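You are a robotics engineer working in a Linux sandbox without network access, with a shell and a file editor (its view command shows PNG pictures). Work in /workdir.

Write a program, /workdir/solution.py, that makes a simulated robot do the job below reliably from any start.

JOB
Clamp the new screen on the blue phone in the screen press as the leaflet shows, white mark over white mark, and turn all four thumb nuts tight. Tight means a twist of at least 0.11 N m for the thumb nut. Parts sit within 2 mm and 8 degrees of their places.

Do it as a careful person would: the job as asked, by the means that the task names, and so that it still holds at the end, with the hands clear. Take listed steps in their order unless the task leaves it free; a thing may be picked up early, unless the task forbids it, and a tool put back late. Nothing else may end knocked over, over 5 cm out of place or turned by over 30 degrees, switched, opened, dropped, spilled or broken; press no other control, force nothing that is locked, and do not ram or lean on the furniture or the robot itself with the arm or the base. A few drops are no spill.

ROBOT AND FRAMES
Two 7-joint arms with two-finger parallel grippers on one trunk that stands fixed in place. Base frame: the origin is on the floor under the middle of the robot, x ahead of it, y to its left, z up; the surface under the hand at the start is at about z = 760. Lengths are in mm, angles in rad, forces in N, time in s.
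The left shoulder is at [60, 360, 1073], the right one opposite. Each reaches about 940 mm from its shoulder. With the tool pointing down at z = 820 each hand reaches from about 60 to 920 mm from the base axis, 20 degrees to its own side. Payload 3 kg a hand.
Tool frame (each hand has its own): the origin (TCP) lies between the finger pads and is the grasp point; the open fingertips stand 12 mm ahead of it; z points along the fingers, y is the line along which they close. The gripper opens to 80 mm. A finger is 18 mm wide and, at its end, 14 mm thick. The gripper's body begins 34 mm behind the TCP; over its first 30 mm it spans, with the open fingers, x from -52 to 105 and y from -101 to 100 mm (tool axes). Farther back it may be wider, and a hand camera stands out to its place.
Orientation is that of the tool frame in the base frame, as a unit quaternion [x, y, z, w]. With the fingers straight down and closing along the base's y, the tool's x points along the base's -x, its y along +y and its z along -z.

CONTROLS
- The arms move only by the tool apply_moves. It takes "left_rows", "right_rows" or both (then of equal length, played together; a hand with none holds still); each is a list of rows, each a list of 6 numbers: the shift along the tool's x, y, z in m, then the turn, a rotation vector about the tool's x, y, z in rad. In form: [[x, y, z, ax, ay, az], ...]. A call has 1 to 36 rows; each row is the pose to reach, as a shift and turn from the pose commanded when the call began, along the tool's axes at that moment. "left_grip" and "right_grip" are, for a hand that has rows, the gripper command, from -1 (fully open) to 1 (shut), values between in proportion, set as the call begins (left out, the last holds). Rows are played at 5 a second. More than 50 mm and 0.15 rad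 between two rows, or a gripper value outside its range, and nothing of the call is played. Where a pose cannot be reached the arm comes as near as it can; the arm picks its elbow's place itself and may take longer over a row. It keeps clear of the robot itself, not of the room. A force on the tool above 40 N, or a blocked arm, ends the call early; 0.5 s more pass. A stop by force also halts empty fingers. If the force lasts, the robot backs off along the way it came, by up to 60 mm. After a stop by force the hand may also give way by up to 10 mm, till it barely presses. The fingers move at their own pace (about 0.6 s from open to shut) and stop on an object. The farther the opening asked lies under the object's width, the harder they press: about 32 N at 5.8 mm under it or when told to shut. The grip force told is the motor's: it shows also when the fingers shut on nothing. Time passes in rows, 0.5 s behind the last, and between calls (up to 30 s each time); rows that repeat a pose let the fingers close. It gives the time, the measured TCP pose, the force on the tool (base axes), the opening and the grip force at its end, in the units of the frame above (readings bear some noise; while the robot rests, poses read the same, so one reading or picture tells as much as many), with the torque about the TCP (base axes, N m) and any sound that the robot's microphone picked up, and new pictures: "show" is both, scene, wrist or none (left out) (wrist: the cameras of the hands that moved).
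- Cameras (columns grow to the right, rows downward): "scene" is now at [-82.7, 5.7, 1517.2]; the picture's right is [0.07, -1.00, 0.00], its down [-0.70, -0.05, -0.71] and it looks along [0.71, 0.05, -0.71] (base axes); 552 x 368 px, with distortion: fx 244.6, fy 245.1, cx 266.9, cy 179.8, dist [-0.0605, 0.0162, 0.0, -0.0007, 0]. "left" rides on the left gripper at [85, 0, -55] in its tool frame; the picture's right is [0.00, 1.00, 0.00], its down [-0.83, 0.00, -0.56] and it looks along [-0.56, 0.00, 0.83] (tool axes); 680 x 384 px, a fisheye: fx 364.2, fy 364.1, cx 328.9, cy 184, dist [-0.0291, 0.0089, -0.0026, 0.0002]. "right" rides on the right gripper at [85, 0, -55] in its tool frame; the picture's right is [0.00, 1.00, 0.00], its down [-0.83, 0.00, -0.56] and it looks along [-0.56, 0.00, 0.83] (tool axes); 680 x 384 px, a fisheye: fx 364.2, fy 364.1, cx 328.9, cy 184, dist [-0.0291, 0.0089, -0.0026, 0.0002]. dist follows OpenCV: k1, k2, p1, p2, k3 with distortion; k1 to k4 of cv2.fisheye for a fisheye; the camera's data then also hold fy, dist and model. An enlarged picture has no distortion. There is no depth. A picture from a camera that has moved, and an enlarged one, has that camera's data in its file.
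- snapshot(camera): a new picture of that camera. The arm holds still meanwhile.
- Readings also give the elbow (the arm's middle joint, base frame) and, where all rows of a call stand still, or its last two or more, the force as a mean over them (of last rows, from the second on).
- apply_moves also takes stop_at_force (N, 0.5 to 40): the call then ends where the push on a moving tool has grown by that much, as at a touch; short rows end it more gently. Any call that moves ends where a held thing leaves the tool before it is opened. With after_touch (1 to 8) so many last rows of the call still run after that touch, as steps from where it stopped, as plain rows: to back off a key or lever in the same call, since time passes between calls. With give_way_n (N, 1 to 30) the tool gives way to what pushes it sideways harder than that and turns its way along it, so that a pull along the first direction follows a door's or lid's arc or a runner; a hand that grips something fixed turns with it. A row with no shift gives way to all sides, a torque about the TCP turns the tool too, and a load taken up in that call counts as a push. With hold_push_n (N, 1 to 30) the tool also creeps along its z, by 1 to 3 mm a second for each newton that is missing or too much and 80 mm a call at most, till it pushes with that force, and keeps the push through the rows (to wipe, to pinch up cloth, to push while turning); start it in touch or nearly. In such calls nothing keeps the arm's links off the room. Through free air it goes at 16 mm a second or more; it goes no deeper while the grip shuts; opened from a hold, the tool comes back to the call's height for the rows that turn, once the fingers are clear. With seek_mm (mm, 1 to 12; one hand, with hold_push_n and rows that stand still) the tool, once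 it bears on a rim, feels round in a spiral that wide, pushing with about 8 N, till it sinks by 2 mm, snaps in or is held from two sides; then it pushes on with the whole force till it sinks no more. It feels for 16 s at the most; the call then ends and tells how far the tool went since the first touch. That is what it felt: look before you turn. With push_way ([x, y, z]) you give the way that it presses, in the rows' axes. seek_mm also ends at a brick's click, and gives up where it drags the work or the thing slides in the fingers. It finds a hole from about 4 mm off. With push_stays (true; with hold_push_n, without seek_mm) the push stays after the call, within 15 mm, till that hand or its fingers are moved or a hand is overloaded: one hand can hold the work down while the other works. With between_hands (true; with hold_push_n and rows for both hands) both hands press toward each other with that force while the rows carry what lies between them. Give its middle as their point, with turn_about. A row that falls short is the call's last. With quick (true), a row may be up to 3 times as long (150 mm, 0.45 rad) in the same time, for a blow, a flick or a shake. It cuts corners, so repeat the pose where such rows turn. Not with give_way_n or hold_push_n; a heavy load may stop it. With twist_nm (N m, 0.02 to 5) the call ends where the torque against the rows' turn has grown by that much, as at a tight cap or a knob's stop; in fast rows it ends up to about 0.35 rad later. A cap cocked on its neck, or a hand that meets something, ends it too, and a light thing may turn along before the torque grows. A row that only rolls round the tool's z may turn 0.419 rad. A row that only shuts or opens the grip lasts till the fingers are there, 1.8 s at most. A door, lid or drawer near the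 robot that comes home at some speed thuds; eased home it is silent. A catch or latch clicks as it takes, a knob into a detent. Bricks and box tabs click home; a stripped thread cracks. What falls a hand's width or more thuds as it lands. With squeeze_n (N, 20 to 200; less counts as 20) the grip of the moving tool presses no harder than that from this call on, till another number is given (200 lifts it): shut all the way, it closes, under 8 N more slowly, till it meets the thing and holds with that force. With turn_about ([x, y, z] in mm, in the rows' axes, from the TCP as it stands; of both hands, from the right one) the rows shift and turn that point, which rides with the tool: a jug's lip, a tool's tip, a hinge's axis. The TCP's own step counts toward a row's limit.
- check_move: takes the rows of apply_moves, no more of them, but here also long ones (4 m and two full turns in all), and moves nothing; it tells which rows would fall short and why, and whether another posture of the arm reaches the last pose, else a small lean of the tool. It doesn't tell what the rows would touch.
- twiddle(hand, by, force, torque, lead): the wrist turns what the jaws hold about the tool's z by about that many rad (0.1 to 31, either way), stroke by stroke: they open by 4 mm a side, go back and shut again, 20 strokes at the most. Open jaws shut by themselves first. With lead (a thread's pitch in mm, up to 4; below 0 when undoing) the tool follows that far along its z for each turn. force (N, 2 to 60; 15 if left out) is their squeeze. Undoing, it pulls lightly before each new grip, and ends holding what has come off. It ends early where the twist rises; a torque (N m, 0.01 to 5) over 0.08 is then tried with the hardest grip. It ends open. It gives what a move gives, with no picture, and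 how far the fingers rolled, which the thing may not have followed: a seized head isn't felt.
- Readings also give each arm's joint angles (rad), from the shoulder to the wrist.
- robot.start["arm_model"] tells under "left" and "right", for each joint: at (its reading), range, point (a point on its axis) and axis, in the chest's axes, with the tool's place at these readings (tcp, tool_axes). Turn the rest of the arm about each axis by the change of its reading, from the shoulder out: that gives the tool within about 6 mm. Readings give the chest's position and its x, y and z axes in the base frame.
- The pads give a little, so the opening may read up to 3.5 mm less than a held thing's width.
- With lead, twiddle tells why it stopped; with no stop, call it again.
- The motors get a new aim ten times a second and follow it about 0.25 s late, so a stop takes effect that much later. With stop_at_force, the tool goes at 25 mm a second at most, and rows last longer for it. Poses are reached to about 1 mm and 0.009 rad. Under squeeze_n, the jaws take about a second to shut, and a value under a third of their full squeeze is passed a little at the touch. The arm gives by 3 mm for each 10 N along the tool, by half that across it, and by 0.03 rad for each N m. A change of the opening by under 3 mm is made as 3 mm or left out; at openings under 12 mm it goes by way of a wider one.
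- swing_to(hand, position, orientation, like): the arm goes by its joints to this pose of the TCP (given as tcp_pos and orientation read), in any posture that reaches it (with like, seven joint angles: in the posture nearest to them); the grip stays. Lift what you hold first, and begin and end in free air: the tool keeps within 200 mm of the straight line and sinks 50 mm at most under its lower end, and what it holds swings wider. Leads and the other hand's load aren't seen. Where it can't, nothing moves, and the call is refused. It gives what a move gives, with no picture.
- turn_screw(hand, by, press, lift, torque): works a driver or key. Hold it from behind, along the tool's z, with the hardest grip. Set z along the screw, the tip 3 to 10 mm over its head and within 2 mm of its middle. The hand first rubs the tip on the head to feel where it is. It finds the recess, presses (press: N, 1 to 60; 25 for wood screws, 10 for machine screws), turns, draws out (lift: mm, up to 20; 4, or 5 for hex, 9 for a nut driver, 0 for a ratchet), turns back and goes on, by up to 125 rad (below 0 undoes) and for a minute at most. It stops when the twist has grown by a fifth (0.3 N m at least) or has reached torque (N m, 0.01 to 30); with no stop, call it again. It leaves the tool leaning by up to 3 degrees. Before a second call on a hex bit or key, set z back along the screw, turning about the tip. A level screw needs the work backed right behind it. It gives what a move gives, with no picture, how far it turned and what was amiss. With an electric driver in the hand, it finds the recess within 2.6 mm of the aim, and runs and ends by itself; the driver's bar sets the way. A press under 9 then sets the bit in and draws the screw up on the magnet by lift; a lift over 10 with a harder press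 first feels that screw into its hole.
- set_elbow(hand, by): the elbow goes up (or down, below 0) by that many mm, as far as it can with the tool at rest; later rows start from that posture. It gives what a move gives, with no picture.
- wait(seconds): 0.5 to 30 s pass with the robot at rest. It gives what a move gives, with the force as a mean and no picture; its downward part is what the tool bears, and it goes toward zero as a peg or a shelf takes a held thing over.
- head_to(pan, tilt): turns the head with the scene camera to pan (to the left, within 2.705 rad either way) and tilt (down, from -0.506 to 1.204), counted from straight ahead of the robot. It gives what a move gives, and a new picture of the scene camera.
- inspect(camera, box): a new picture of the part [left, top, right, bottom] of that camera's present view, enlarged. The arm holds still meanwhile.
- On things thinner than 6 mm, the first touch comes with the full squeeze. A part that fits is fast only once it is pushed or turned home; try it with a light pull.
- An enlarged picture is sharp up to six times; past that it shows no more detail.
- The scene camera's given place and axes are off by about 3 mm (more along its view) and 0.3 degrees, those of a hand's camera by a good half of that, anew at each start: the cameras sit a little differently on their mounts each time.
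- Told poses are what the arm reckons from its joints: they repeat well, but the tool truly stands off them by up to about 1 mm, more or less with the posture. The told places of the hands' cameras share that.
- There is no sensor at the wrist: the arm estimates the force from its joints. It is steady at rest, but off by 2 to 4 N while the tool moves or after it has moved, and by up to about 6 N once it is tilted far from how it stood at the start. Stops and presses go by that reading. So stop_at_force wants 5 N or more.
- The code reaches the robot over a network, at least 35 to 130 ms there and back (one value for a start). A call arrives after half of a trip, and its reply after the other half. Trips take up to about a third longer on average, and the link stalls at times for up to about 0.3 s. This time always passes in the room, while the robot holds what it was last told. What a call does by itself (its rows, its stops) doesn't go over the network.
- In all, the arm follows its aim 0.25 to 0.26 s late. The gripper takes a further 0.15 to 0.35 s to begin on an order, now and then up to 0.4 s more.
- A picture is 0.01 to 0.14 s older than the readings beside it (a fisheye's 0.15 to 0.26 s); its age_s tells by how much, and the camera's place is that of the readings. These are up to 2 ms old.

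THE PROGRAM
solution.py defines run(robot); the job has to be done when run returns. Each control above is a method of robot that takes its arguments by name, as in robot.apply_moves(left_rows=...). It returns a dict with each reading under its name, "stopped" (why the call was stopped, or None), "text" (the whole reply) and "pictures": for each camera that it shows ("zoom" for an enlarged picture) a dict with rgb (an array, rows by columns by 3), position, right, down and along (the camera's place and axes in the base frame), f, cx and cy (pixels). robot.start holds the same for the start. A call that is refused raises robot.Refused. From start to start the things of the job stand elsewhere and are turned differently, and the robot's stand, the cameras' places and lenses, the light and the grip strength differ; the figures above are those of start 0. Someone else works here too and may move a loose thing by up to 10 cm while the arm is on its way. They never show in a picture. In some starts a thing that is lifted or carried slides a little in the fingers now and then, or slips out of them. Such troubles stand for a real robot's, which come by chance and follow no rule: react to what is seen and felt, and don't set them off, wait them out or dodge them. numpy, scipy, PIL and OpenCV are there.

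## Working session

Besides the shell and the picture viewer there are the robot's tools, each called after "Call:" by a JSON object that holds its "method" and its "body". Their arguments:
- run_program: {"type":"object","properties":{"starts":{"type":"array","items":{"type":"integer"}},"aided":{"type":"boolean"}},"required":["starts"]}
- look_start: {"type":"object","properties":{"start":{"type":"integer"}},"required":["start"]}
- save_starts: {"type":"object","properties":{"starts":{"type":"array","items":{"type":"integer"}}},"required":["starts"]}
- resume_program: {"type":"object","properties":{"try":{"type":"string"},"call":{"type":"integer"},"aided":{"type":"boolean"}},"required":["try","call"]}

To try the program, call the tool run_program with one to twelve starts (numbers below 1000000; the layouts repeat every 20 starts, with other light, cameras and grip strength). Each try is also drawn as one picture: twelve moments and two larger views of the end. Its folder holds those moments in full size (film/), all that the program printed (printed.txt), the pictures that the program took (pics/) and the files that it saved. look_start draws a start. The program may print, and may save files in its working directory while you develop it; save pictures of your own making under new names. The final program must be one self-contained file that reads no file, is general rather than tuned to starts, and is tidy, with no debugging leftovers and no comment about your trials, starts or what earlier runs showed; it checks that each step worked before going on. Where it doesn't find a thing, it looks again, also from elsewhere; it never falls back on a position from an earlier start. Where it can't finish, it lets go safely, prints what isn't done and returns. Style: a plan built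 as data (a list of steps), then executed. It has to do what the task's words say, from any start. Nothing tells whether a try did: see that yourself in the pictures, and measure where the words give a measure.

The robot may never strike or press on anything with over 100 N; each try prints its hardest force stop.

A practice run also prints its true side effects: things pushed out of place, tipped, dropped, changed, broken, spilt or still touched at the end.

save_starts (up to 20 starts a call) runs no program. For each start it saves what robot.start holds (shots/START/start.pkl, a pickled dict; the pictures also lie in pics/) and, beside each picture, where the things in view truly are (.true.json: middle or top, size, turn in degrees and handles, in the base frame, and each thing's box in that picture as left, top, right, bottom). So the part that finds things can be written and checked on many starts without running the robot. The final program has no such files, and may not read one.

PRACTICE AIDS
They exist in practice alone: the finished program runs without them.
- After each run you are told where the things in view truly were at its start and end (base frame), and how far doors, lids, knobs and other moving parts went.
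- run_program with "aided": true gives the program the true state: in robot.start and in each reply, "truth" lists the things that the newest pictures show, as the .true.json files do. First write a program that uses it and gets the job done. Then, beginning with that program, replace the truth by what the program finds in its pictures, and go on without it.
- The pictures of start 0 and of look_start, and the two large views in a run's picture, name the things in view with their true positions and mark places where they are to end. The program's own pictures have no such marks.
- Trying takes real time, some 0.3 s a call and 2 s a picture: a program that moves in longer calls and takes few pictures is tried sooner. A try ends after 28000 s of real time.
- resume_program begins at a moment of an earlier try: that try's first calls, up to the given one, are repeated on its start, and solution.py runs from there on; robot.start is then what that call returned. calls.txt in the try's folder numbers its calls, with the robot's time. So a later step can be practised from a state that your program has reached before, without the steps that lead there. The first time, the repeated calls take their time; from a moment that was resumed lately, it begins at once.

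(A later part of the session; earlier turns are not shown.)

```bash
cd /workdir && cat src/f_job.py
```

```text
# ---------------------------------------------------------------------------------------- the job

Load = namedtuple("Load", "hand part grip")
TRAVEL_Z = 890
PARK = (380, 440, 1050)
SCAN_Z = 1010
PLAY, CENTRED = 0.6, 1.3
PITCH = 1.0
SPIN_TORQUE, TIGHT = 0.25, 0.17
PRIED = 0.65
FACET, FLAT = np.pi / 6, np.pi / 4
TURNING_YAW = {"left": -0.8, "right": 0.0}
NUT_SET = PRESS.STUD_TOP - 4
PRESS_STAYS = (1, 1, 0.5, 0.003, 0.003, 0.01)


def raised(stance, z):
    return np.array([*stance[:2], max(stance[2], z), *stance[3:]])


def unturned(place, before):
    """Whether a nut stands on its stud as before."""
    return abs(wrap(heading(place) - heading(before), FACET)) < 0.035 and abs(place[2, 3] - before[2, 3]) < 0.25


class Job:
    """The steps of the plan, and what they share."""

    def __init__(self, robot):
        self.robot = robot
        self.hands = {side: Hand(robot, side) for side in ("left", "right")}
        self.out = set(self.hands.values())
        self.scene = self.load = self.missing = None

    # ------------------------------------------------------------------------------------ moving

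    def route(self, hand, goal):
        """The stances that lead to a goal above everything and around the leaflet."""
        if self.scene is None:
            return [goal]
        up, over = (raised(stance, TRAVEL_Z + 70 * norm(stance[4:])) for stance in (hand.aim, goal))
        safe_x = self.scene.leaflet[0, 3] - 90
        around = [np.array([min(stance[0], safe_x), *stance[1:]]) for stance in (up, over)]
        routes = [[up, over, goal], [up, *around, over, goal]]
        if self.load is None and norm(goal[:3] - hand.aim[:3]) < 120:
            routes.insert(0, [goal])
        boxes = self.scene.obstacles() + self.scene.supports()

        def clearance(stances):
            return min(room(tool_at(stance), hand.opening, boxes) for stance in between([hand.aim, *stances], 20, 0.2))

        way = max(routes, key=lambda stances: min(clearance(stances), 5))
        return [stance for stance, last in zip(way, [hand.aim, *way]) if norm(stance - last) > 0] or [goal]

    def handiest(self, place):
        return min(self.hands.values(), key=lambda hand: hand.strain(hand.upright(place)) + (hand not in self.out))

    def travel(self, hand, tool, opening=None):
        self.park(self.out - {hand})
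        self.out.add(hand)
        hand.go(*self.route(hand, hand.stance_for(tool)), opening=opening)

    def park(self, hands):
        for hand in sorted(hands, key=lambda hand: hand.side):
            hand.go(*self.route(hand, np.array([PARK[0], hand.sign * PARK[1], PARK[2], 0, 0, 0])))
            self.out.discard(hand)

    def step_back(self, hand, opening=None):
        """Open the fingers, if asked, and draw them straight back."""
        if opening is not None:
            hand.grip(opening)
        hand.go(stance_of(backed(tool_at(hand.aim), STAND_OFF), hand.aim[3]))

    # ------------------------------------------------------------------------------------ looking

    def survey(self):
        """Find the board, the press, the leaflet and the loose parts with the head camera."""
        self.park(self.out)
        lens = self.robot.head_to(pan=0, tilt=0.9)["pictures"]["scene"]
        views = []
        for x, y in product((370, 690), (-360, 30, 420)):
            corners = carry(inv(camera_of(lens)), grid((x - 165, x + 165), (y - 200, y + 200), BOARD_Z))
            picture = self.robot.inspect(camera="scene", box=zoom_box(lens, corners))["pictures"]["zoom"]
            views.append(View(picture["rgb"], camera_of(picture), picture["f"], (picture["cx"], picture["cy"])))
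        bench = (220, -560), (900, 620), BOARD_Z + 4
        seen = find_board(from_above(views, *bench))
        if seen.support < 0.4:
            raise Setback("the board is not to be seen")
        board = self.scene.board if self.scene else level(seen.place, TABLE_Z)
        for view in views:
            view.camera = board @ inv(seen.place) @ view.camera
        top = from_above(views, *bench)
        press = find_press(top, board)
        if self.scene is None:
            if press.support < 0.5:
                raise Setback("the press is not to be seen")
            self.scene = Scene(board, find_leaflet(top, board).place, level(press.place, BOARD_Z))
        elif press.support > 0.5 and norm((press.place - self.scene.press)[:2, 3]) > 5:
            self.scene.press = level(press.place, self.scene.press[2, 3])
        self.scene.renew(find_things(top, self.scene))
        dbg("survey", round(seen.support, 2), round(press.support, 2), [t.part.name[-5:] for t in self.scene.loose])  # DBG

    def calibrate(self, side):
        """Learn how a hand's camera sits by looking at the press from three sides."""
        hand, scene = self.hands[side], self.scene
        first = not any(other.calibrated for other in self.hands.values())
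        tools, views, places = [], [], []
        hand.camera_error = np.zeros(6)
        for turn in (0, 1.57, 3.0):
            above = pose(scene.press[:3, 3] + 140 * Z, -hand.sign * turn * Z) @ pose(-12 * X) @ DOWN
            self.travel(hand, above, opening=0)
            view = hand.look(Box(scene.press, (-62, -94, PRESS.DECK), (62, 94, PRESS.STUD_TOP - 15)))
            guesses = [scene.press @ pose(z * Z, angle * Z) for z in (-8, 0, 8) for angle in (-0.02, 0, 0.02)]
            fit = locate(view, PRESS, guesses, [21 * X, 21 * Y], 1.5, (5, 5, 8, 0.01, 0.01, 0.03))
            if fit.support < 0.55:
                raise Setback(f"the {side} camera does not see the press")
            tools, views, places = tools + [hand.tool], views + [view], places + [fit.place]

        seen_z = np.mean([place[2, 3] for place in places])
        z = seen_z if first and abs(seen_z - scene.press[2, 3]) > 5 else scene.press[2, 3]
        terms = np.vstack([np.c_[-tool[:3, :3], X, Y] for tool in tools])
        rough = np.linalg.lstsq(terms, np.concatenate([place[:3, 3] - z * Z for place in places]), rcond=None)[0]

        def unpack(x):
            press = pose((*rough[3:], z), heading(places[0]) * Z) @ pose((*x[6:8], 0), x[8:])
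            return x[:6] + (*rough[:3], 0, 0, 0), press

        def model(x):
            error, press = unpack(x)
            return press, [hand.camera(tool, view.camera[:3, :3], error) for tool, view in zip(tools, views)]

        x, support = align(views, PRESS, model, (3, 3, 3, 0.005, 0.005, 0.005, 3, 3, 0.002, 0.002, 0.02), 1.5)
        if support < 0.55:
            raise Setback(f"the {side} camera's views of the press do not agree")
        hand.camera_error, press = unpack(x)
        dbg("calibrate", side, round(support, 2), hand.camera_error[:3], hand.camera_error[3:] * 1000, show(press))  # DBG
        if first:
            scene.shift(pose((press - scene.press)[:3, 3]))
        scene.press, hand.calibrated = level(press, z), True

    def press_in(self, view, *blockers):
        """The place of the press, which is loose, in a picture that shows it."""
        view = view.behind(*self.scene.stack(), *blockers)
        fit = locate(view, PRESS, [self.scene.press], [4 * X, 4 * Y], 1, PRESS_STAYS)
        if fit.support < 0.7:
            guesses = [self.scene.press @ pose(turn=angle * Z) for angle in np.linspace(-0.15, 0.15, 15)]
            fit = best(fit, locate(view, PRESS, guesses, [20 * X, 20 * Y], 1.3, PRESS_STAYS))
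        dbg("  press", round(fit.support, 2), show(fit.place), pic=(view, [(PRESS, fit.place)]))  # DBG
        if fit.support < 0.45:
            raise Setback("the press is not where it was")
        return fit.place

    def follow_press(self, hand, *blockers):
        """Take a picture of the press and note where it is now. Returns the picture and the fitted place."""
        view = hand.look(Box(self.scene.press, (-56, -88, PRESS.DECK), (56, 88, PRESS.STUD_TOP)))
        press = self.press_in(view, *blockers)
        self.scene.press = level(press, self.scene.press[2, 3])
        return view, press

    def looks_aside(self, hand, thing, tool):
        """Pictures of a thing from either side of the tool's pose, the easier side first."""
        scene = self.scene
        above = pose((*thing.place[:2, 3], max(TRAVEL_Z, thing.place[2, 3] + 90)), hand.stance_for(tool)[3] * Z) @ DOWN

        def effort(at):
            return hand.strain(at) + crowding(scene, at, 80) + at[0, 3] / 1000

        sides = sorted((above @ pose(y * Y) for y in (-55, 55)), key=effort)
        for aside in sides[:1 + int(effort(sides[1]) < np.inf)]:
            self.travel(hand, aside, opening=min(80, thing.part.size[1] + 10))
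            yield hand.look(thing.box(35), [] if scene.in_press(thing) else [PRESS.box(scene.press)])

    def scan(self, part, point):
        """Look around a point with a hand camera for more parts of a kind. Returns whether any were found."""
        scene = self.scene
        above = pose((max(point[0] - 55, 360), point[1], SCAN_Z))
        region = Box(pose((*point[:2], BOARD_Z)), (-120, -140, 0), (180, 140, 40))
        hand, views = self.handiest(above), []
        for y in (-50, 50):
            self.travel(hand, above @ pose(y * Y) @ DOWN, opening=80)
            views.append(hand.look(region, [LEAFLET.box(scene.leaflet)]))
        listed = len(scene.loose)
        for fit in find_fallen(views, part, region):
            dbg("scan", part.name, round(fit.support, 2), show(fit.place), scene.is_new(views, part, fit), pic=fit.support > 0.5 and (views[1], [(part, fit.place)]))  # DBG
            if scene.is_new(views, part, fit):
                scene.loose.append(Thing(part, fit.place))
        return len(scene.loose) > listed

    def seek(self, part):
        """Look for a part of which none is listed: from the head, then with a hand all along the bench."""
        self.survey()
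        points = [self.scene.press[:3, 3], *carry(self.scene.board, grid([-30], (-110, 110, -330, 330), 0))]
        if not self.scene.spare(part) and not any(self.scan(part, point) for point in points):
            raise Setback(f"no {part.name} is to be found")

    # ------------------------------------------------------------------------------------ taking

    def choose(self, part, seat):
        """A loose part of this kind, a hand for it, and a grasp."""

        def effort(pair):
            thing, hand = pair
            tool = hand.upright(thing.place)
            return (hand.strain(tool) + norm(hand.from_shoulder(tool)) / 200 + (hand not in self.out) +
                    (0 if seat is None else hand.strain(hand.upright(seat))) +
                    20 * thing.failures.total() + 10 * thing.failures[hand] - 100 * self.scene.in_press(thing))

        for thing, hand in sorted(product(self.scene.spare(part), self.hands.values()), key=effort):
            for grasp in grasps(self.scene, hand, thing, seat)[:1]:
                return thing, hand, grasp
        return None

    def measure(self, hand, thing, tool):
        """A first look at a thing, from beside the tool's pose. Its close neighbours are measured too."""
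        part, scene = thing.part, self.scene
        guesses = postures(part, level(thing.place, thing.place[2, 3]), (-6, 0, 6)) + [thing.place]
        if part.symmetry == 1:
            guesses += [guess @ pose(turn=np.pi * Z) for guess in guesses]
        for view in self.looks_aside(hand, thing, tool):
            fit = locate(view, part, guesses, [14 * X, 14 * Y], 1.3, LYING_ANYHOW)
            dbg("look1", part.name, hand.side, round(fit.support, 2), show(fit.place), pic=(view, [(part, fit.place)]))  # DBG
            if convincing(fit):
                break
        else:
            self.miss(thing)
        thing.place = fit.place
        for other in scene.loose:
            if other is not thing and thing.box().distance(other.box().skin(10)).min() < 30:
                fit = locate(view, other.part, postures(other.part, other.place, (0,)), [6 * X, 6 * Y], 1.3, LYING_FLAT)
                other.place = fit.place if fit.support > 0.8 else other.place
        return view

    def miss(self, thing):
        self.scene.loose.remove(thing)
        self.missing = thing
        raise Setback(f"the {thing.part.name} is not where it was")

    def reachable_grasp(self, hand, thing, seat):
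        for grasp in grasps(self.scene, hand, thing, seat):
            way = self.route(hand, hand.stance_for(backed(grasp.tool, STAND_OFF)))
            if hand.can_follow(way + [hand.stance_for(grasp.tool)]):
                return grasp
        return None

    def take(self, thing, hand, grasp, seat):
        """Measure a thing in two looks, grasp it and lift it, unless the looks leave no way to grasp it."""
        part, scene = thing.part, self.scene
        thing.failures[hand] += 1
        first_view = self.measure(hand, thing, grasp.tool)
        if not (grasp := self.reachable_grasp(hand, thing, seat)):
            return
        self.travel(hand, backed(grasp.tool, STAND_OFF), opening=grasp.opening)
        view = hand.look(thing.box(12))
        guesses = [thing.place] + [level(thing.place, thing.place[2, 3] + rise) for rise in (-4, 0, 4)]
        fit = best(*(refine([first_view, view], part, guess, LYING_ANYHOW, 3) for guess in guesses))
        dbg("look2", round(fit.support, 2), show(fit.place), pic=(view, [(part, fit.place)]))  # DBG
        if fit.support < 0.6:
            self.miss(thing)
        thing.place = fit.place
        if not (grasp := self.reachable_grasp(hand, thing, seat)):
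            return
        self.travel(hand, backed(grasp.tool, STAND_OFF - 10), opening=grasp.opening)
        dbg("grasp", hand.stance_for(grasp.tool), grasp.opening, "hold", stance_of(inv(thing.place) @ grasp.tool, 0),  # DBG
            "room", round(room(grasp.tool, grasp.opening, scene.obstacles(thing)), 1))  # DBG
        if hand.feel_to(hand.stance_for(grasp.tool)) > 1.5:
            self.step_back(hand)
            raise Setback(f"the fingers met something on the way to the {part.name}")
        hand.grip(0)
        if not hand.has(part):
            self.step_back(hand, grasp.opening)
            raise Setback(f"the fingers missed the {part.name}")
        grip = inv(hand.tool) @ thing.place
        self.load = Load(hand, part, pose(-carry(grip, (part.height + part.collar) / 2 * Z)[1] * Y) @ grip)
        scene.loose.remove(thing)
        scene.note_risers(thing)
        dbg("gripped", hand.opening, hand.force)  # DBG
        self.step_back(hand)

    def drag(self, hand, thing, place):
        """Slide a thing to a place close by, with the fingertips pressing lightly on its top."""
        top = hand.upright(thing.place @ pose((thing.part.height - thing.part.sunk) * Z))

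        def effort(tool):
            return hand.strain(tool) + crowding(self.scene, tool, 4, thing)

        tool = min((top @ pose(turn=angle * Z) for angle in (0, 0.5, -0.5, 1, -1, 1.5)), key=effort)
        if effort(tool) == np.inf:
            raise Setback(f"the fingers find no room at the {thing.part.name}")
< truncated lines 292-317 >
...        self.seek(part)
            elif choice := self.choose(part, seat):
                self.take(*choice, seat)
            elif choice := self.choose(part, None):
                self.take(*choice, None)
                if self.load:
                    self.put_aside(self.hands.values())
            else:
                self.make_room(part)
        if not self.load:
            raise Setback(f"no {part.name} can be grasped")

    # ------------------------------------------------------------------------------------ laying

    def best_pose(self, seat):
        """Of the equal ways to seat the load, the one that suits the arm best."""
        hand, part, grip = self.load

        def effort(place):
            tool = pose(8 * Z) @ place @ inv(grip)
            turn = abs(hand.stance_for(tool)[3] - hand.aim[3])
            return hand.strain(tool) + min(crowding(self.scene, tool, hand.opening + 8), 50) + 0.3 * turn

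        return min(alike(part, seat), key=effort)

    def see_load(self):
        """Measure how the load sits in the fingers. Returns whether it was seen."""
        hand, part, grip = self.load
        view = hand.look(part.box(hand.tool @ grip, 8))
        place = hand.tool @ grip
        kept = locate(view, part, [place], [5 * hand.tool[:3, 0]], 0.7, (1.5, 1.5, 0.4, 0.03, 0.015, 0.15))
        spans = [12 * hand.tool[:3, 0], 6 * hand.tool[:3, 2]]
        square = hand.tool @ frame(grip[:3, 3], (DOWN @ level(DOWN @ grip, 0))[:3, :3])
        tips = [pose(turn=angle * (inv(base) @ hand.tool)[:3, 1]) for base in (place, square)
                for angle in np.linspace(-0.3, 0.3, 11)]
        slid = locate(view, part, [base @ tip for base, tip in zip([place] * 11 + [square] * 11, tips)], spans, 1, LYING_ANYHOW)
        fit = slid if slid.support > kept.support + 0.08 else kept
        dbg("  load", round(kept.support, 2), delta(inv(place) @ kept.place), "|", round(slid.support, 2), delta(inv(place) @ slid.place), pic=(view, [(part, fit.place)]))  # DBG
        if not hand.has(part):
            raise Setback(f"the {part.name} has slipped out of the fingers")
        if fit.support > 0.45:
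            self.load = Load(hand, part, inv(hand.tool) @ fit.place)
        return fit.support > 0.45

    def lowest(self, tool, hand):
        """The tool's pose, raised as far as the fingertips need to stay clear of what lies below."""
        for rise in np.arange(-0.3, 9, 0.4):
            if min(room(pose(rise * Z) @ tool, hand.opening + spare, self.scene.supports()) for spare in (2, 9)) > 0.3:
                break
        return pose(rise * Z) @ tool

    def let_go(self):
        hand, part, grip = self.load
        thing, self.load = Thing(part, hand.tool @ grip), None
        self.scene.loose.append(thing)
        self.step_back(hand, part.size[1] + 8)
        return thing

    def put_aside(self, hands):
        """Leave the load on a free spot of the board."""
        hand, part, grip = self.load
        tool = self.best_pose(free_spot(self.scene, hands, part)) @ inv(grip)
        self.travel(hand, pose(STAND_OFF * Z) @ tool)
        hand.feel_to(hand.stance_for(self.lowest(tool, hand)), slow=15)
        self.let_go()

    def set_in(self, seat):
        """Bring the load over its seat in the press, line it up by sight, lower it and let go."""
        hand, part, scene = self.load.hand, self.load.part, self.scene
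        seat = inv(scene.press) @ self.best_pose(scene.press @ seat)
        guide = PRESS.STUD_TOP + 4 if part in (BAR, WASHER, NUT) else PRESS.PIN_TOP

        def tool_for(press, height):
            place = press @ pose((height - seat[2, 3]) * Z) @ seat
            return place @ inv(self.load.grip)

        self.travel(hand, tool_for(scene.press, PRESS.STUD_TOP + 10))
        if guide < PRESS.STUD_TOP and hand.feel_to(hand.stance_for(tool_for(scene.press, guide + 6)), slow=1):
            self.step_back(hand)
            raise Setback(f"the {part.name} met something above the press")
        for _ in range(5):
            if not self.see_load():
                break
            held = hand.tool @ self.load.grip
            _, press = self.follow_press(hand, part.box(held))
            if not part.symmetry:
                seat = seat @ pose(turn=heading(inv(press @ seat) @ held) * Z)
            hover = hand.stance_for(tool_for(press, guide + 6))
            change = hover - hand.aim
            hand.go(hover, step=10)
            dbg("  hover", change[:3], change[3:] * 1000)  # DBG
            if norm(change[:3]) < 3 and norm(change[3:]) < 0.04:
                goal = hand.stance_for(self.lowest(tool_for(press, seat[2, 3] + (part is SCREEN)), hand))
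                short = hand.feel_to(goal, slow=12)
                dbg("  down", round(short, 1), (hand.stance - goal)[:3], hand.force)  # DBG
                if part is SCREEN and not short:
                    hand.settle(goal)
                    dbg("  settled", (hand.stance - goal)[:4], hand.force)  # DBG
                if short < 2.5:
                    return self.let_go()
                hand.go(hover)
        self.put_aside([hand])
        raise Setback(f"the {part.name} does not go into its seat")

    def check(self, hand, thing, seat):
        """Measure a thing that was just let go, from a second place too if it seems amiss."""
        part, scene = thing.part, self.scene
        views = [hand.look(part.box(scene.press @ seat, 22))]
        near = min(alike(part, scene.press @ seat), key=lambda place: abs(heading(inv(place) @ thing.place)))
        guess = near if part.symmetry else level(thing.place, near[2, 3])
        fit = locate(views[0], part, [guess], [2 * X, 2 * Y], 0.7, (1.5, 1.5, 1, 0.02, 0.015, 0.1))
        if part in (PHONE, SCREEN):
            scene.press = level(self.press_in(views[0], part.box(fit.place)), scene.press[2, 3])
        sideways, height = misfit(part, fit.place, scene.press @ seat)
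        dbg("check", round(fit.support, 2), delta(inv(scene.press @ seat) @ fit.place), round(height, 2), pic=(views[0], [(part, fit.place)]))  # DBG
        dbg("      ", truth(self, part.name.split()[-1], near=scene.press))  # DBG
        if fit.support < 0.55 or sideways > CENTRED or height > 3:
            views.append(next(self.looks_aside(hand, thing, hand.tool)))
            fit = refine(views, part, fit.place, LYING_ANYHOW, 2)
            dbg("check2", round(fit.support, 2), delta(inv(scene.press @ seat) @ fit.place), pic=(views[1], [(part, fit.place)]))  # DBG
        if fit.support < 0.5:
            self.miss(thing)
        thing.place = fit.place

    def centre(self, thing, seat):
        """Grip the screen where it lies, just above the rim of the phone, and slide it to its seat."""
        part, place = thing.part, self.scene.press @ seat
        hand = self.handiest(place)
        thing.failures[hand] += 1
        hold = min((backed(pose(0.8 * Z, angle * Z) @ DOWN, TIP) for angle in (0, np.pi)),
                   key=lambda hold: hand.strain(place @ hold) + abs(hand.stance_for(place @ hold)[3] - hand.aim[3]))
        tool, goal = level(thing.place, place[2, 3]) @ hold, hand.stance_for(place @ hold)
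        self.travel(hand, backed(tool, 25), opening=part.size[1] + 12)
        if hand.feel_to(hand.stance_for(tool)) < 1.5:
            hand.settle(hand.stance_for(tool))
            hand.grip(0)
            if hand.has(part) and not hand.feel_to(goal):
                hand.settle(goal)
        dbg("centre", hand.opening, (hand.stance - goal)[:4], hand.force)  # DBG
        self.step_back(hand, part.size[1] + 8)
        self.check(hand, thing, seat)

    def lay(self, part, x, y, z, angle=0.0):
        """Put a part into the press at this place in the press's frame. Only the screen has no guides."""
        scene = self.scene
        seat = level(scene.laid[-1].place, z) if part is SCREEN else pose((x, y, z), angle * Z)
        for _ in range(6):
            place = scene.press @ seat
            thing = next((thing for thing in scene.spare(part) if max(misfit(part, thing.place, place)) < 3.5), None)
            if thing is None:
                self.fetch(part, place)
                self.check(self.load.hand, self.set_in(seat), seat)
            elif part is SCREEN and misfit(part, thing.place, place)[0] > CENTRED + 0.2 * thing.failures.total():
                self.centre(thing, seat)
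            else:
                play = np.clip((thing.place - place)[:2, 3], -PLAY, PLAY)
                scene.loose.remove(thing)
                scene.laid.append(Thing(part, inv(scene.press) @ pose((*play, 0)) @ place))
                return
        raise Setback(f"the {part.name} does not sit well")

    # ------------------------------------------------------------------------------------ screwing

    def nut_on(self, stud):
        return min((thing for thing in self.scene.laid if thing.part is NUT),
                   key=lambda thing: norm(thing.place[:2, 3] - stud))

    def see_nut(self, stud):
        """Measure how high the nut stands on a stud and how it is turned. Returns the hand that looks at it."""
        scene, nut = self.scene, self.nut_on(stud)
        hand = self.handiest(scene.press @ nut.place)
        above = carry(scene.press @ nut.place, (STAND_OFF + 20) * Z)
        self.travel(hand, pose(above, TURNING_YAW[hand.side] * Z) @ DOWN, opening=NUT.size[1] + 9)
        view, press = self.follow_press(hand)
        guesses = [press @ pose((*stud, nut.place[2, 3]), k * FACET / 3 * Z) for k in range(3)]
        fit = locate(view, NUT, guesses, [6 * Z], 0.7, (0.4, 0.4, 2, 0.02, 0.02, 0.2))
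        dbg("nut", stud, round(fit.support, 2), delta(inv(press) @ fit.place), round(nut.turns, 2), pic=(view, [(NUT, fit.place)]))  # DBG
        if fit.support < 0.55:
            raise Setback("a thumb nut is not to be seen on its stud")
        seen = inv(press) @ fit.place
        nut.place = pose((*stud, seen[2, 3]), heading(seen) * Z)
        return hand

    def reach_nut(self, hand, nut):
        """Bring the open fingers from above down around a nut."""
        goal = np.array([*carry(self.scene.press @ nut.place, (NUT.collar + 3 + TIP) * Z), *hand.aim[3:]])
        hand.go(raised(goal, goal[2] + 20))
        if hand.feel_to(goal) > 1.5:
            self.step_back(hand)
            raise Setback("the fingers met something at a thumb nut")

    def face_flats(self, hand, nut, yaw):
        """Roll the open fingers to about this yaw, square to the flats of the nut."""
        hand.go(hand.aim + (yaw + wrap(nut.flats - yaw, FLAT) - hand.aim[3]) * YAW, turn=0.4)

    def run_down(self, stud, turns):
        """Spin the nut on a stud till it has made so many turns in all, or till it resists."""
        nut, hand, stopped = self.nut_on(stud), self.see_nut(stud), None
        self.reach_nut(hand, nut)
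        self.face_flats(hand, nut, TURNING_YAW[hand.side])
        hand.grip(NUT.size[1] + 9, squeeze=200)
        while not stopped and (angle := 2 * np.pi * (turns - nut.turns)) > 0.5:
            reply = self.robot.twiddle(hand=hand.side, by=angle, force=15, torque=SPIN_TORQUE, lead=PITCH)
            hand.take_over(reply)
            dbg("twiddle", round(angle, 1), reply["fingers rolled"], reply["strokes"], reply["stopped"], hand.stance, reply["clock"])  # DBG
            stopped = reply["stopped"]
            nut.turns += max(float(reply["fingers rolled"]), 1) / (2 * np.pi)
        nut.flats = hand.stance[3]
        self.step_back(hand)

    def stroke(self, hand, nut):
        """Turn a nut on by one slow stroke. If its corners pry the fingers apart, returns the torque that it bore."""
        self.face_flats(hand, nut, TURNING_YAW[hand.side] + 0.9)
        hand.grip(0, squeeze=30)
        narrowest, pried = hand.opening, False
        start, widths = hand.stance, [hand.opening]  # DBG
        while not pried and hand.aim[3] > TURNING_YAW[hand.side] - 1:
            if hand.move([hand.aim - FLAT / 4 * (YAW + PITCH / (2 * np.pi) * RISE)], turn=0.1):
                break
            narrowest = min(narrowest, hand.opening)
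            pried = hand.opening > narrowest + PRIED
            widths.append(hand.opening)  # DBG
        hand.rest()
        holding, nut.flats = hand.torque, hand.stance[3] + 0.17 * (hand.opening - narrowest)
        widths.append(hand.opening)  # DBG
        hand.grip(NUT.size[1] + 9)
        dbg("  twist", round(np.degrees(start[3] - hand.stance[3]), 1), pried, "held", round(holding - hand.torque, 2), "w", *widths, "yaw", round(np.degrees(hand.stance[3]), 1), hand.stance[:3], self.robot.last["clock"])  # DBG
        return holding - hand.torque if pried else None

    def twist(self, hand, nut):
        """Give a nut strokes till it resists. Returns the torque that it bore then."""
        self.reach_nut(hand, nut)
        for _ in range(8):
            if (torque := self.stroke(hand, nut)) is not None:
                break
        self.step_back(hand)
        return torque or 0

    def stands_tight(self, stud):
        """Whether a nut still stands as when it proved tight. If it does not, twist it and try to prove it."""
        nut, hand = self.nut_on(stud), self.see_nut(stud)
        if nut.proved is not None and unturned(nut.place, nut.proved):
            return True
        dbg("  crept", nut.proved is not None and round(np.degrees(wrap(heading(nut.place) - heading(nut.proved), FACET)), 1))  # DBG
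        nut.proved = None
        for _ in range(3):
            before, torque = nut.place, self.twist(hand, nut)
            hand = self.see_nut(stud)
            if torque > TIGHT and unturned(nut.place, before):
                nut.proved = nut.place
                break
        return False

    def tighten(self, studs, washer_top):
        """Go round the nuts till each has borne the torque without turning, and has stayed so."""
        if not any(all([self.stands_tight(stud) for stud in studs]) for _ in range(5)):
            raise Setback("the thumb nuts do not stay tight")
        if any(self.nut_on(stud).place[2, 3] > washer_top + 1 for stud in studs):
            raise Setback("a thumb nut has jammed above its washer")

    # ------------------------------------------------------------------------------------ mishaps

    def recover(self):
        """Take stock after a setback: look for what has gone missing, or else survey the bench anew."""
        if self.load:
            hand, part, grip = self.load
            hand.grip(0)
            if not hand.has(part):
                self.load, self.missing = None, Thing(part, hand.tool @ grip)
        missing, self.missing = self.missing, None
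        if not (missing and self.scan(missing.part, missing.place[:3, 3])):
            self.survey()

    def finish(self):
        """Put down whatever is held and draw both hands back."""
        if self.load and self.load.hand.has(self.load.part):
            self.put_aside([self.load.hand])
        self.park(self.out)
```

```bash
cd /workdir && cat src/d_hand.py src/g_plan.py src/e_planner.py
```

```text
# ---------------------------------------------------------------------------------------- hands

DOWN = np.diag([-1.0, 1.0, -1.0, 1.0])
RISE, YAW = np.eye(6)[2:4]
TIP = 12
SQUEEZE = 20
GUARD = 6


def tool_at(stance):
    """A stance is x, y, z, the unwrapped yaw, and the lean about the base's x and y."""
    return pose(stance[:3], (*stance[4:], 0)) @ pose(turn=stance[3] * Z) @ DOWN


def stance_of(tool, near_yaw):
    axis = np.cross(-Z, tool[:3, 2])
    lean = axis / np.sinc(np.arcsin(min(norm(axis), 1)) / np.pi)
    yaw = heading(pose(turn=-lean) @ tool @ DOWN)
    return np.array([*tool[:3, 3], near_yaw + wrap(yaw - near_yaw), *lean[:2]])


def between(stances, step, turn):
    """The stances after the first, with as many put between them as the step and the turn ask for."""
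    path = []
    for start, end in zip(stances, stances[1:]):
        change = end - start
        count = max(1, int(np.ceil(max(norm(change[:3]) / step, (abs(change[3]) + norm(change[4:])) / turn))))
        path += [start + change * (k + 1) / count for k in range(count)]
    return path


def finger_boxes(tool, opening):
    sections = ((9, 15, -6, TIP), (10, 21, -16, -6), (10, 27, -45, -16))
    return [Box(tool @ pose(turn=turn * Z), (-x, opening / 2, low), (x, opening / 2 + thick, high))
            for turn in (0, np.pi) for x, thick, low, high in sections]


@lru_cache(maxsize=None)
def hand_skin(opening):
    """Points all over the fingers, the gripper's body, its camera and the wrist, in the tool's frame."""
    body = (((-22, -90, -40), (22, 90, -33)), ((-22, -98, -45), (22, 98, -40)), ((-22, -102, -105), (22, 102, -45)),
            ((-52, -15, -82), (-22, 15, -45)), ((22, -14, -85), (108, 14, -47)))
    return np.vstack([box.skin(4) for box in finger_boxes(pose(), opening)] +
                     [Box(pose(), low, high).skin(12) for low, high in body] +
                     [Box(pose(), (-50, -50, -260), (50, 50, -105)).skin(35)])


def room(tool, opening, boxes):
    """How far the hand keeps from the nearest of the boxes."""
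    points = carry(tool, hand_skin(round(opening)))
    low, high = points.min(0) - 12, points.max(0) + 12
    near = [box for box in boxes if (box.low < high).all() and (box.high > low).all()]
    inside = [points[((points > box.low - 12) & (points < box.high + 12)).all(1)] for box in near]
    return min([12.0] + [box.distance(some).min() for box, some in zip(near, inside) if len(some)])


def camera_of(picture):
    return frame(picture["position"], np.c_[picture["right"], picture["down"], picture["along"]])


def zoom_box(lens, points):
    """The box of a camera's picture that holds these points, which are given in the camera's frame."""
    off_axis = np.maximum(norm(points[:, :2], axis=1), 1e-9)
    if lens.get("model") == "fisheye":
        radius, terms = np.minimum(np.arctan2(off_axis, points[:, 2]), 1.3), lens["dist"]
    else:
        radius, terms = off_axis / points[:, 2], lens["dist"][:2]
    radius = radius * np.polyval([*terms[::-1], 1], radius ** 2)
    at = lens["f"] * points[:, :2] * (radius / off_axis)[:, None] + (lens["cx"], lens["cy"])
    size = np.array(lens["rgb"].shape[1::-1])
    low, high = np.clip(at.min(0), 0, size - 20), np.clip(at.max(0), 20, size)
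    return [int(v) for v in (*low, *np.maximum(high, low + 20))]


class Hand:
    """One arm with its gripper and its camera."""

    def __init__(self, robot, side):
        self.robot, self.side, self.sign = robot, side, 1 if side == "left" else -1
        self.read(robot.start)
        self.aim = self.stance
        self.lens = robot.start["pictures"][side]
        self.mount = inv(self.tool) @ camera_of(self.lens)
        self.camera_error = np.zeros(6)
        self.calibrated = False
        self.steady = False

    def read(self, reply):
        axes = Rotation.from_quat(reply[f"{self.side}_orientation"]).as_matrix()
        self.tool = frame(reply[f"{self.side}_tcp_pos"], axes)
        self.opening = reply[f"{self.side}_gripper_width"]
        self.force = np.array(reply[f"{self.side}_wrist_force"])  # DBG
        self.torque = reply[f"{self.side}_moment"][2]
        self.stance = stance_of(self.tool, self.bearing(self.tool) + self.sign * reply[f"{self.side}_joint angles"][6])

    def take_over(self, reply):
        """Go on from wherever a call has left the tool."""
        self.read(reply)
        self.aim, self.steady = self.stance, False

    def has(self, part):
        return -4 < self.opening - part.size[1] < 2

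    def from_shoulder(self, tool):
        return carry(tool, -210 * Z)[:2] - (60, 360 * self.sign)

    def bearing(self, tool):
        return np.arctan2(*self.from_shoulder(tool)[::-1])

    def easy_yaw(self, tool):
        """The yaw that puts the wrist in the middle of its range."""
        return self.bearing(tool) - self.sign * np.pi / 4

    def stance_for(self, tool):
        return stance_of(tool, self.easy_yaw(tool))

    def upright(self, place):
        """The easiest pose of the tool over a place."""
        tool = pose(place[:3, 3] + TIP * Z) @ DOWN
        return frame(tool[:3, 3], (pose(turn=self.easy_yaw(tool) * Z) @ DOWN)[:3, :3])

    def strain(self, tool):
        """Zero for a pose that is easy to reach, growing toward the arm's limits."""
        reach, roll = norm(self.from_shoulder(tool)), abs(self.stance_for(tool)[3] - self.easy_yaw(tool))
        across = -self.sign * tool[1, 3]
        if not 270 < reach < 830 or roll > 2.8 or across > 270:
            return np.inf
        return (max(0, reach - 740) + max(0, 360 - reach) + max(0, across - 160)) / 15 + 10 * max(0, roll - 2.2)

    def rows(self, start, stances):
        steps = [inv(tool_at(start)) @ tool_at(stance) for stance in stances]
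        return [[float(v) for v in (*step[:3, 3] / 1000, *turn_of(step))] for step in steps]

    def can_follow(self, stances):
        path = between([self.aim, *stances], 400, 1.2)
        reply = self.robot.check_move(**{f"{self.side}_rows": self.rows(self.aim, path)})
        return "fall short" not in reply["text"]

    def move(self, stances, step=40, turn=0.14, opening=None, **options):
        """Go through the stances. Returns why the move was stopped, or None."""
        if opening is not None:
            options[f"{self.side}_grip"] = float(np.clip(1 - opening / 40, -1, 1))
        path = between([self.aim, *stances], step, turn)
        while path:
            count = sum(1 for _ in takewhile(lambda stance: abs(stance[3] - self.aim[3]) < 2.9, path[:36]))
            reply = self.robot.apply_moves(**{f"{self.side}_rows": self.rows(self.aim, path[:count])}, **options)
            self.take_over(reply)
            goal, path = path[count - 1], path[count:]
            if reply["stopped"] or "out of reach" in reply["text"]:
                return reply["stopped"] or "the pose is out of reach"
            self.aim = goal
        return None

    def go(self, *stances, **options):
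        stopped = self.move(stances, **options)
        if stopped:
            raise Setback(f"the {self.side} arm was stopped: {stopped}")

    def feel_to(self, stance, slow=8):
        """Go straight to a stance under the force guard, the last mm slowly. Returns how far it fell short.

        The guard may trip in free air, so a stop counts as a touch only if the tool gets no farther.
        """
        short = np.inf
        for _ in range(4):
            length = norm(stance[:3] - self.aim[:3])
            near = stance + (self.aim - stance) * slow / max(length, slow)
            early = between([self.aim, near], 5, 0.1) if length > slow else []
            if not self.move(early + between([near, stance], 2, 0.1), stop_at_force=GUARD):
                return 0.0
            short, before = norm(self.stance[:3] - stance[:3]), short
            if short < 1.5 or short > before - 1.5:
                break
        return short

    def rest(self):
        """Let the arm come to rest, and bring the reckoned aim toward what it then reads."""
        if not self.steady:
            self.read(self.robot.wait(seconds=0.5))
            self.aim = self.aim + 0.2 * (self.stance - self.aim)
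            self.steady = True

    def settle(self, stance):
        """Nudge the tool sideways till it reads as asked."""
        for _ in range(8):
            self.rest()
            miss = stance - self.stance
            if norm(miss[:2]) + 60 * abs(miss[3]) < 0.4:
                break
            self.go(self.aim + miss * (0.6, 0.6, 0, 0.6, 0, 0))

    def grip(self, opening, squeeze=SQUEEZE):
        """Open or shut the fingers and wait till they stand."""
        self.move([self.aim] * 2, opening=opening, squeeze_n=squeeze)
        for _ in range(4):
            before, self.steady = self.opening, False
            self.rest()
            if abs(self.opening - before) < 0.6:
                break

    def camera(self, tool, told_axes, error):
        """The true pose of the camera whose axes were told, given the error of its mount."""
        turn = tool[:3, :3] @ pose(turn=error[3:])[:3, :3] @ tool[:3, :3].T
        return frame(carry(tool, self.mount[:3, 3] + error[:3]), turn @ told_axes)

    def look(self, box, blockers=()):
        """An enlarged picture of a box."""
        self.rest()
        corners = carry(inv(self.tool @ self.mount), box.corners())
        picture = self.robot.inspect(camera=self.side, box=zoom_box(self.lens, corners))["pictures"]["zoom"]
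        camera = self.camera(self.tool, camera_of(picture)[:3, :3], self.camera_error)
        blockers = finger_boxes(self.tool, self.opening) + list(blockers)
        return View(picture["rgb"], camera, picture["f"], (picture["cx"], picture["cy"]), blockers)


# ---------------------------------------------------------------------------------------- the plan

Step = namedtuple("Step", "name action arguments attempts", defaults=[5])
LENGTHWISE = np.pi / 2
BED_Z = PRESS.DECK
PHONE_Z = BED_Z + BED_PAD.height
SCREEN_Z = PHONE_Z + PHONE.height
CUSHION_Z = SCREEN_Z + SCREEN.height - 0.5
PLATE_Z = CUSHION_Z + CUSHION.height
BAR_Z = PLATE_Z + PLATE.height
WASHER_Z = BAR_Z + BAR.height
NUT_Z = WASHER_Z + WASHER.height
CROSSWISE = {"far left": (43, 40), "near right": (-43, -40), "far right": (43, -40), "near left": (-43, 40)}

PLAN = [
    Step("survey the bench", Job.survey, ()),
    Step("calibrate the right camera", Job.calibrate, ("right",)),
    Step("calibrate the left camera", Job.calibrate, ("left",)),
    Step("lay the bed pad", Job.lay, (BED_PAD, 0, 0, BED_Z, LENGTHWISE)),
    Step("lay the phone", Job.lay, (PHONE, 0, 0, PHONE_Z, LENGTHWISE)),
    Step("lay the screen, mark over mark", Job.lay, (SCREEN, 0, 0, SCREEN_Z, LENGTHWISE)),
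    Step("lay the cushion pad", Job.lay, (CUSHION, 0, 0, CUSHION_Z, LENGTHWISE)),
    Step("lay the press plate", Job.lay, (PLATE, 0, 0, PLATE_Z, LENGTHWISE)),
    Step("lay the right bar", Job.lay, (BAR, 0, -40, BAR_Z)),
    Step("lay the left bar", Job.lay, (BAR, 0, 40, BAR_Z)),
    *(Step(f"lay the {name} washer", Job.lay, (WASHER, *stud, WASHER_Z)) for name, stud in CROSSWISE.items()),
    *(Step(f"set the {name} nut on its stud", Job.lay, (NUT, *stud, NUT_SET)) for name, stud in CROSSWISE.items()),
    *(Step(f"run the {name} nut down to {turns} turns", Job.run_down, (stud, turns))
      for turns in (3.5, 5) for name, stud in CROSSWISE.items()),
    Step("tighten the nuts crosswise", Job.tighten, (list(CROSSWISE.values()), NUT_Z), attempts=2),
]


def attempt(job, action, *arguments):
    """Do one thing. Returns whether it worked."""
    try:
        action(job, *arguments)
    except (Setback, job.robot.Refused) as setback:
        print(f"Setback: {setback}.")
        return False
    return True


def run(robot):
    robot = Spy(robot)  # DBG
    job = Job(robot)
    job = resumed(robot) or job  # DBG
    for number, step in enumerate(PLAN):
        if number < FIRST: continue  # DBG
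        dbg("==", number, step.name, save_state(job, number))  # DBG
        if not any((k == 0 or attempt(job, Job.recover)) and attempt(job, step.action, *step.arguments)
                   for k in range(step.attempts)):
            print(f"Not done: {step.name}, and the {len(PLAN) - number - 1} steps after it.")
            break
    else:
        print("The screen is clamped and all four nuts are tight.")
    attempt(job, Job.finish)


# ---------------------------------------------------------------------------------------- grasps

Grasp = namedtuple("Grasp", "tool opening")
STAND_OFF = 50


def backed(tool, distance):
    return tool @ pose(-distance * Z)


def alike(part, seat):
    """The poses in which a part sits in its seat equally well."""
    count = part.symmetry or 12
    return [seat @ pose(turn=k * 2 * np.pi / count * Z) for k in range(count)]


def holds(part):
    """The ways to hold a part across its width, as a drawback and the tool's pose in the part's frame."""
    if part.symmetry:
        turns, pitches = (0, np.pi), (0, -0.3, 0.3)
        shifts, leans = (0, -7, 7, -14, 14, -21, 21), (0, -0.05, 0.05, -0.09, 0.09, -0.14, 0.14, -0.2, 0.2)
    else:
        turns, pitches = np.arange(24) * np.pi / 12, (0, -0.2, 0.2, -0.4, 0.4)
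        shifts, leans = (0, -3.5, 3.5), (0, -0.15, 0.15)
    for turn, pitch, shift, lean in product(turns, pitches, shifts, leans):
        for rise in (0, 1.5, 3, -1.5, -2.5):
            tips = part.collar + 1.2 + rise
            if tips + abs(lean) * part.size[1] / 2 <= part.height - 2:
                drawback = abs(shift) * (0.12 if part.symmetry else 1) + 25 * abs(lean) + 10 * abs(pitch) + 0.7 * abs(rise)
                aim = pose(turn=turn * Z) @ pose((shift, 0, tips)) @ DOWN @ pose(turn=(lean, pitch, 0))
                yield drawback, backed(aim, TIP)


def crowding(scene, tool, opening, besides=None):
    """Zero where the hand has plenty of room, infinite where it would touch something."""
    if room(tool, opening, scene.supports()) < 0.3:
        return np.inf
    gap = room(tool, opening, scene.obstacles(besides))
    return np.inf if gap < 1 else max(0, 7 - gap) ** 2 / 4


def grasps(scene, hand, thing, seat):
    """The few best grasps with which the hand can take a thing and bring it to the seat."""
    part, options, found = thing.part, [], []
    for drawback, hold in holds(part):
        tool = thing.place @ hold
        drawback += hand.strain(tool) + 0.4 * abs(hand.stance_for(tool)[3] - hand.aim[3])
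        if seat is not None and drawback < np.inf:
            drawback += min(hand.strain(place @ hold) for place in alike(part, seat)[::1 if part.symmetry else 4])
        options += [(drawback + cramped, Grasp(tool, part.size[1] + spare)) for spare, cramped in ((10, 0), (5, 2))]
    for drawback, grasp in sorted(options, key=lambda option: option[0]):
        if drawback == np.inf or len(found) >= 3 and drawback > found[2][0]:
            break
        for distance in (0, 12, STAND_OFF):
            if drawback < np.inf:
                drawback += crowding(scene, backed(grasp.tool, distance), grasp.opening, thing) / (1 + distance / 6)
        if drawback < np.inf:
            found = sorted(found + [(drawback, grasp)], key=lambda option: option[0])
    return [grasp for _, grasp in found[:8]]


def free_spot(scene, hands, part):
    """A place on the board where these hands can leave a part and take it up again."""
    boxes = scene.obstacles() + scene.risers + [PRESS.box(scene.press)]
    reach = part.size[:2] / 2 + (0 if part.symmetry else 15, 15)
    footprint = Box(pose(), (*-reach, 0), (*reach, 1)).skin(8)

    def merit(place):
        gap = min(box.distance(carry(place, footprint)).min() for box in boxes)
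        return min(gap, 30) - sum(hand.strain(hand.upright(place)) for hand in hands)

    spots = product(np.arange(-100, 101, 20), np.arange(-260, 261, 20), (0, np.pi / 2))
    return max((scene.board @ pose((x, y, BOARD.height), turn * Z) for x, y, turn in spots), key=merit)


def roomier(scene, thing):
    """A place close by where a thing has more room around it."""
    boxes = [box for box in scene.obstacles(thing) + scene.supports() if box.high[2] > thing.place[2, 3] + 3]
    waist = carry(thing.place, thing.part.rim[:, :3] - thing.part.height / 2 * Z)

    def merit(shift):
        return min(25, *(box.distance(waist + shift).min() for box in boxes)) - 0.1 * norm(shift)

    return pose(max(((*step, 0) for far in (8, 16, 24, 32) for step in polygon(far, 16)), key=merit)) @ thing.place


def misfit(part, place, seat):
    """How far a part lies from its seat: sideways, and at the most in height."""
    off = inv(seat) @ place
    twist = abs(wrap(heading(off), 2 * np.pi / part.symmetry)) if part.symmetry else 0
    sideways = norm(off[:2, 3]) if twist < 0.09 else np.inf
    return sideways, np.abs(carry(off, part.foot[:, :3])[:, 2] - part.collar).max()
```

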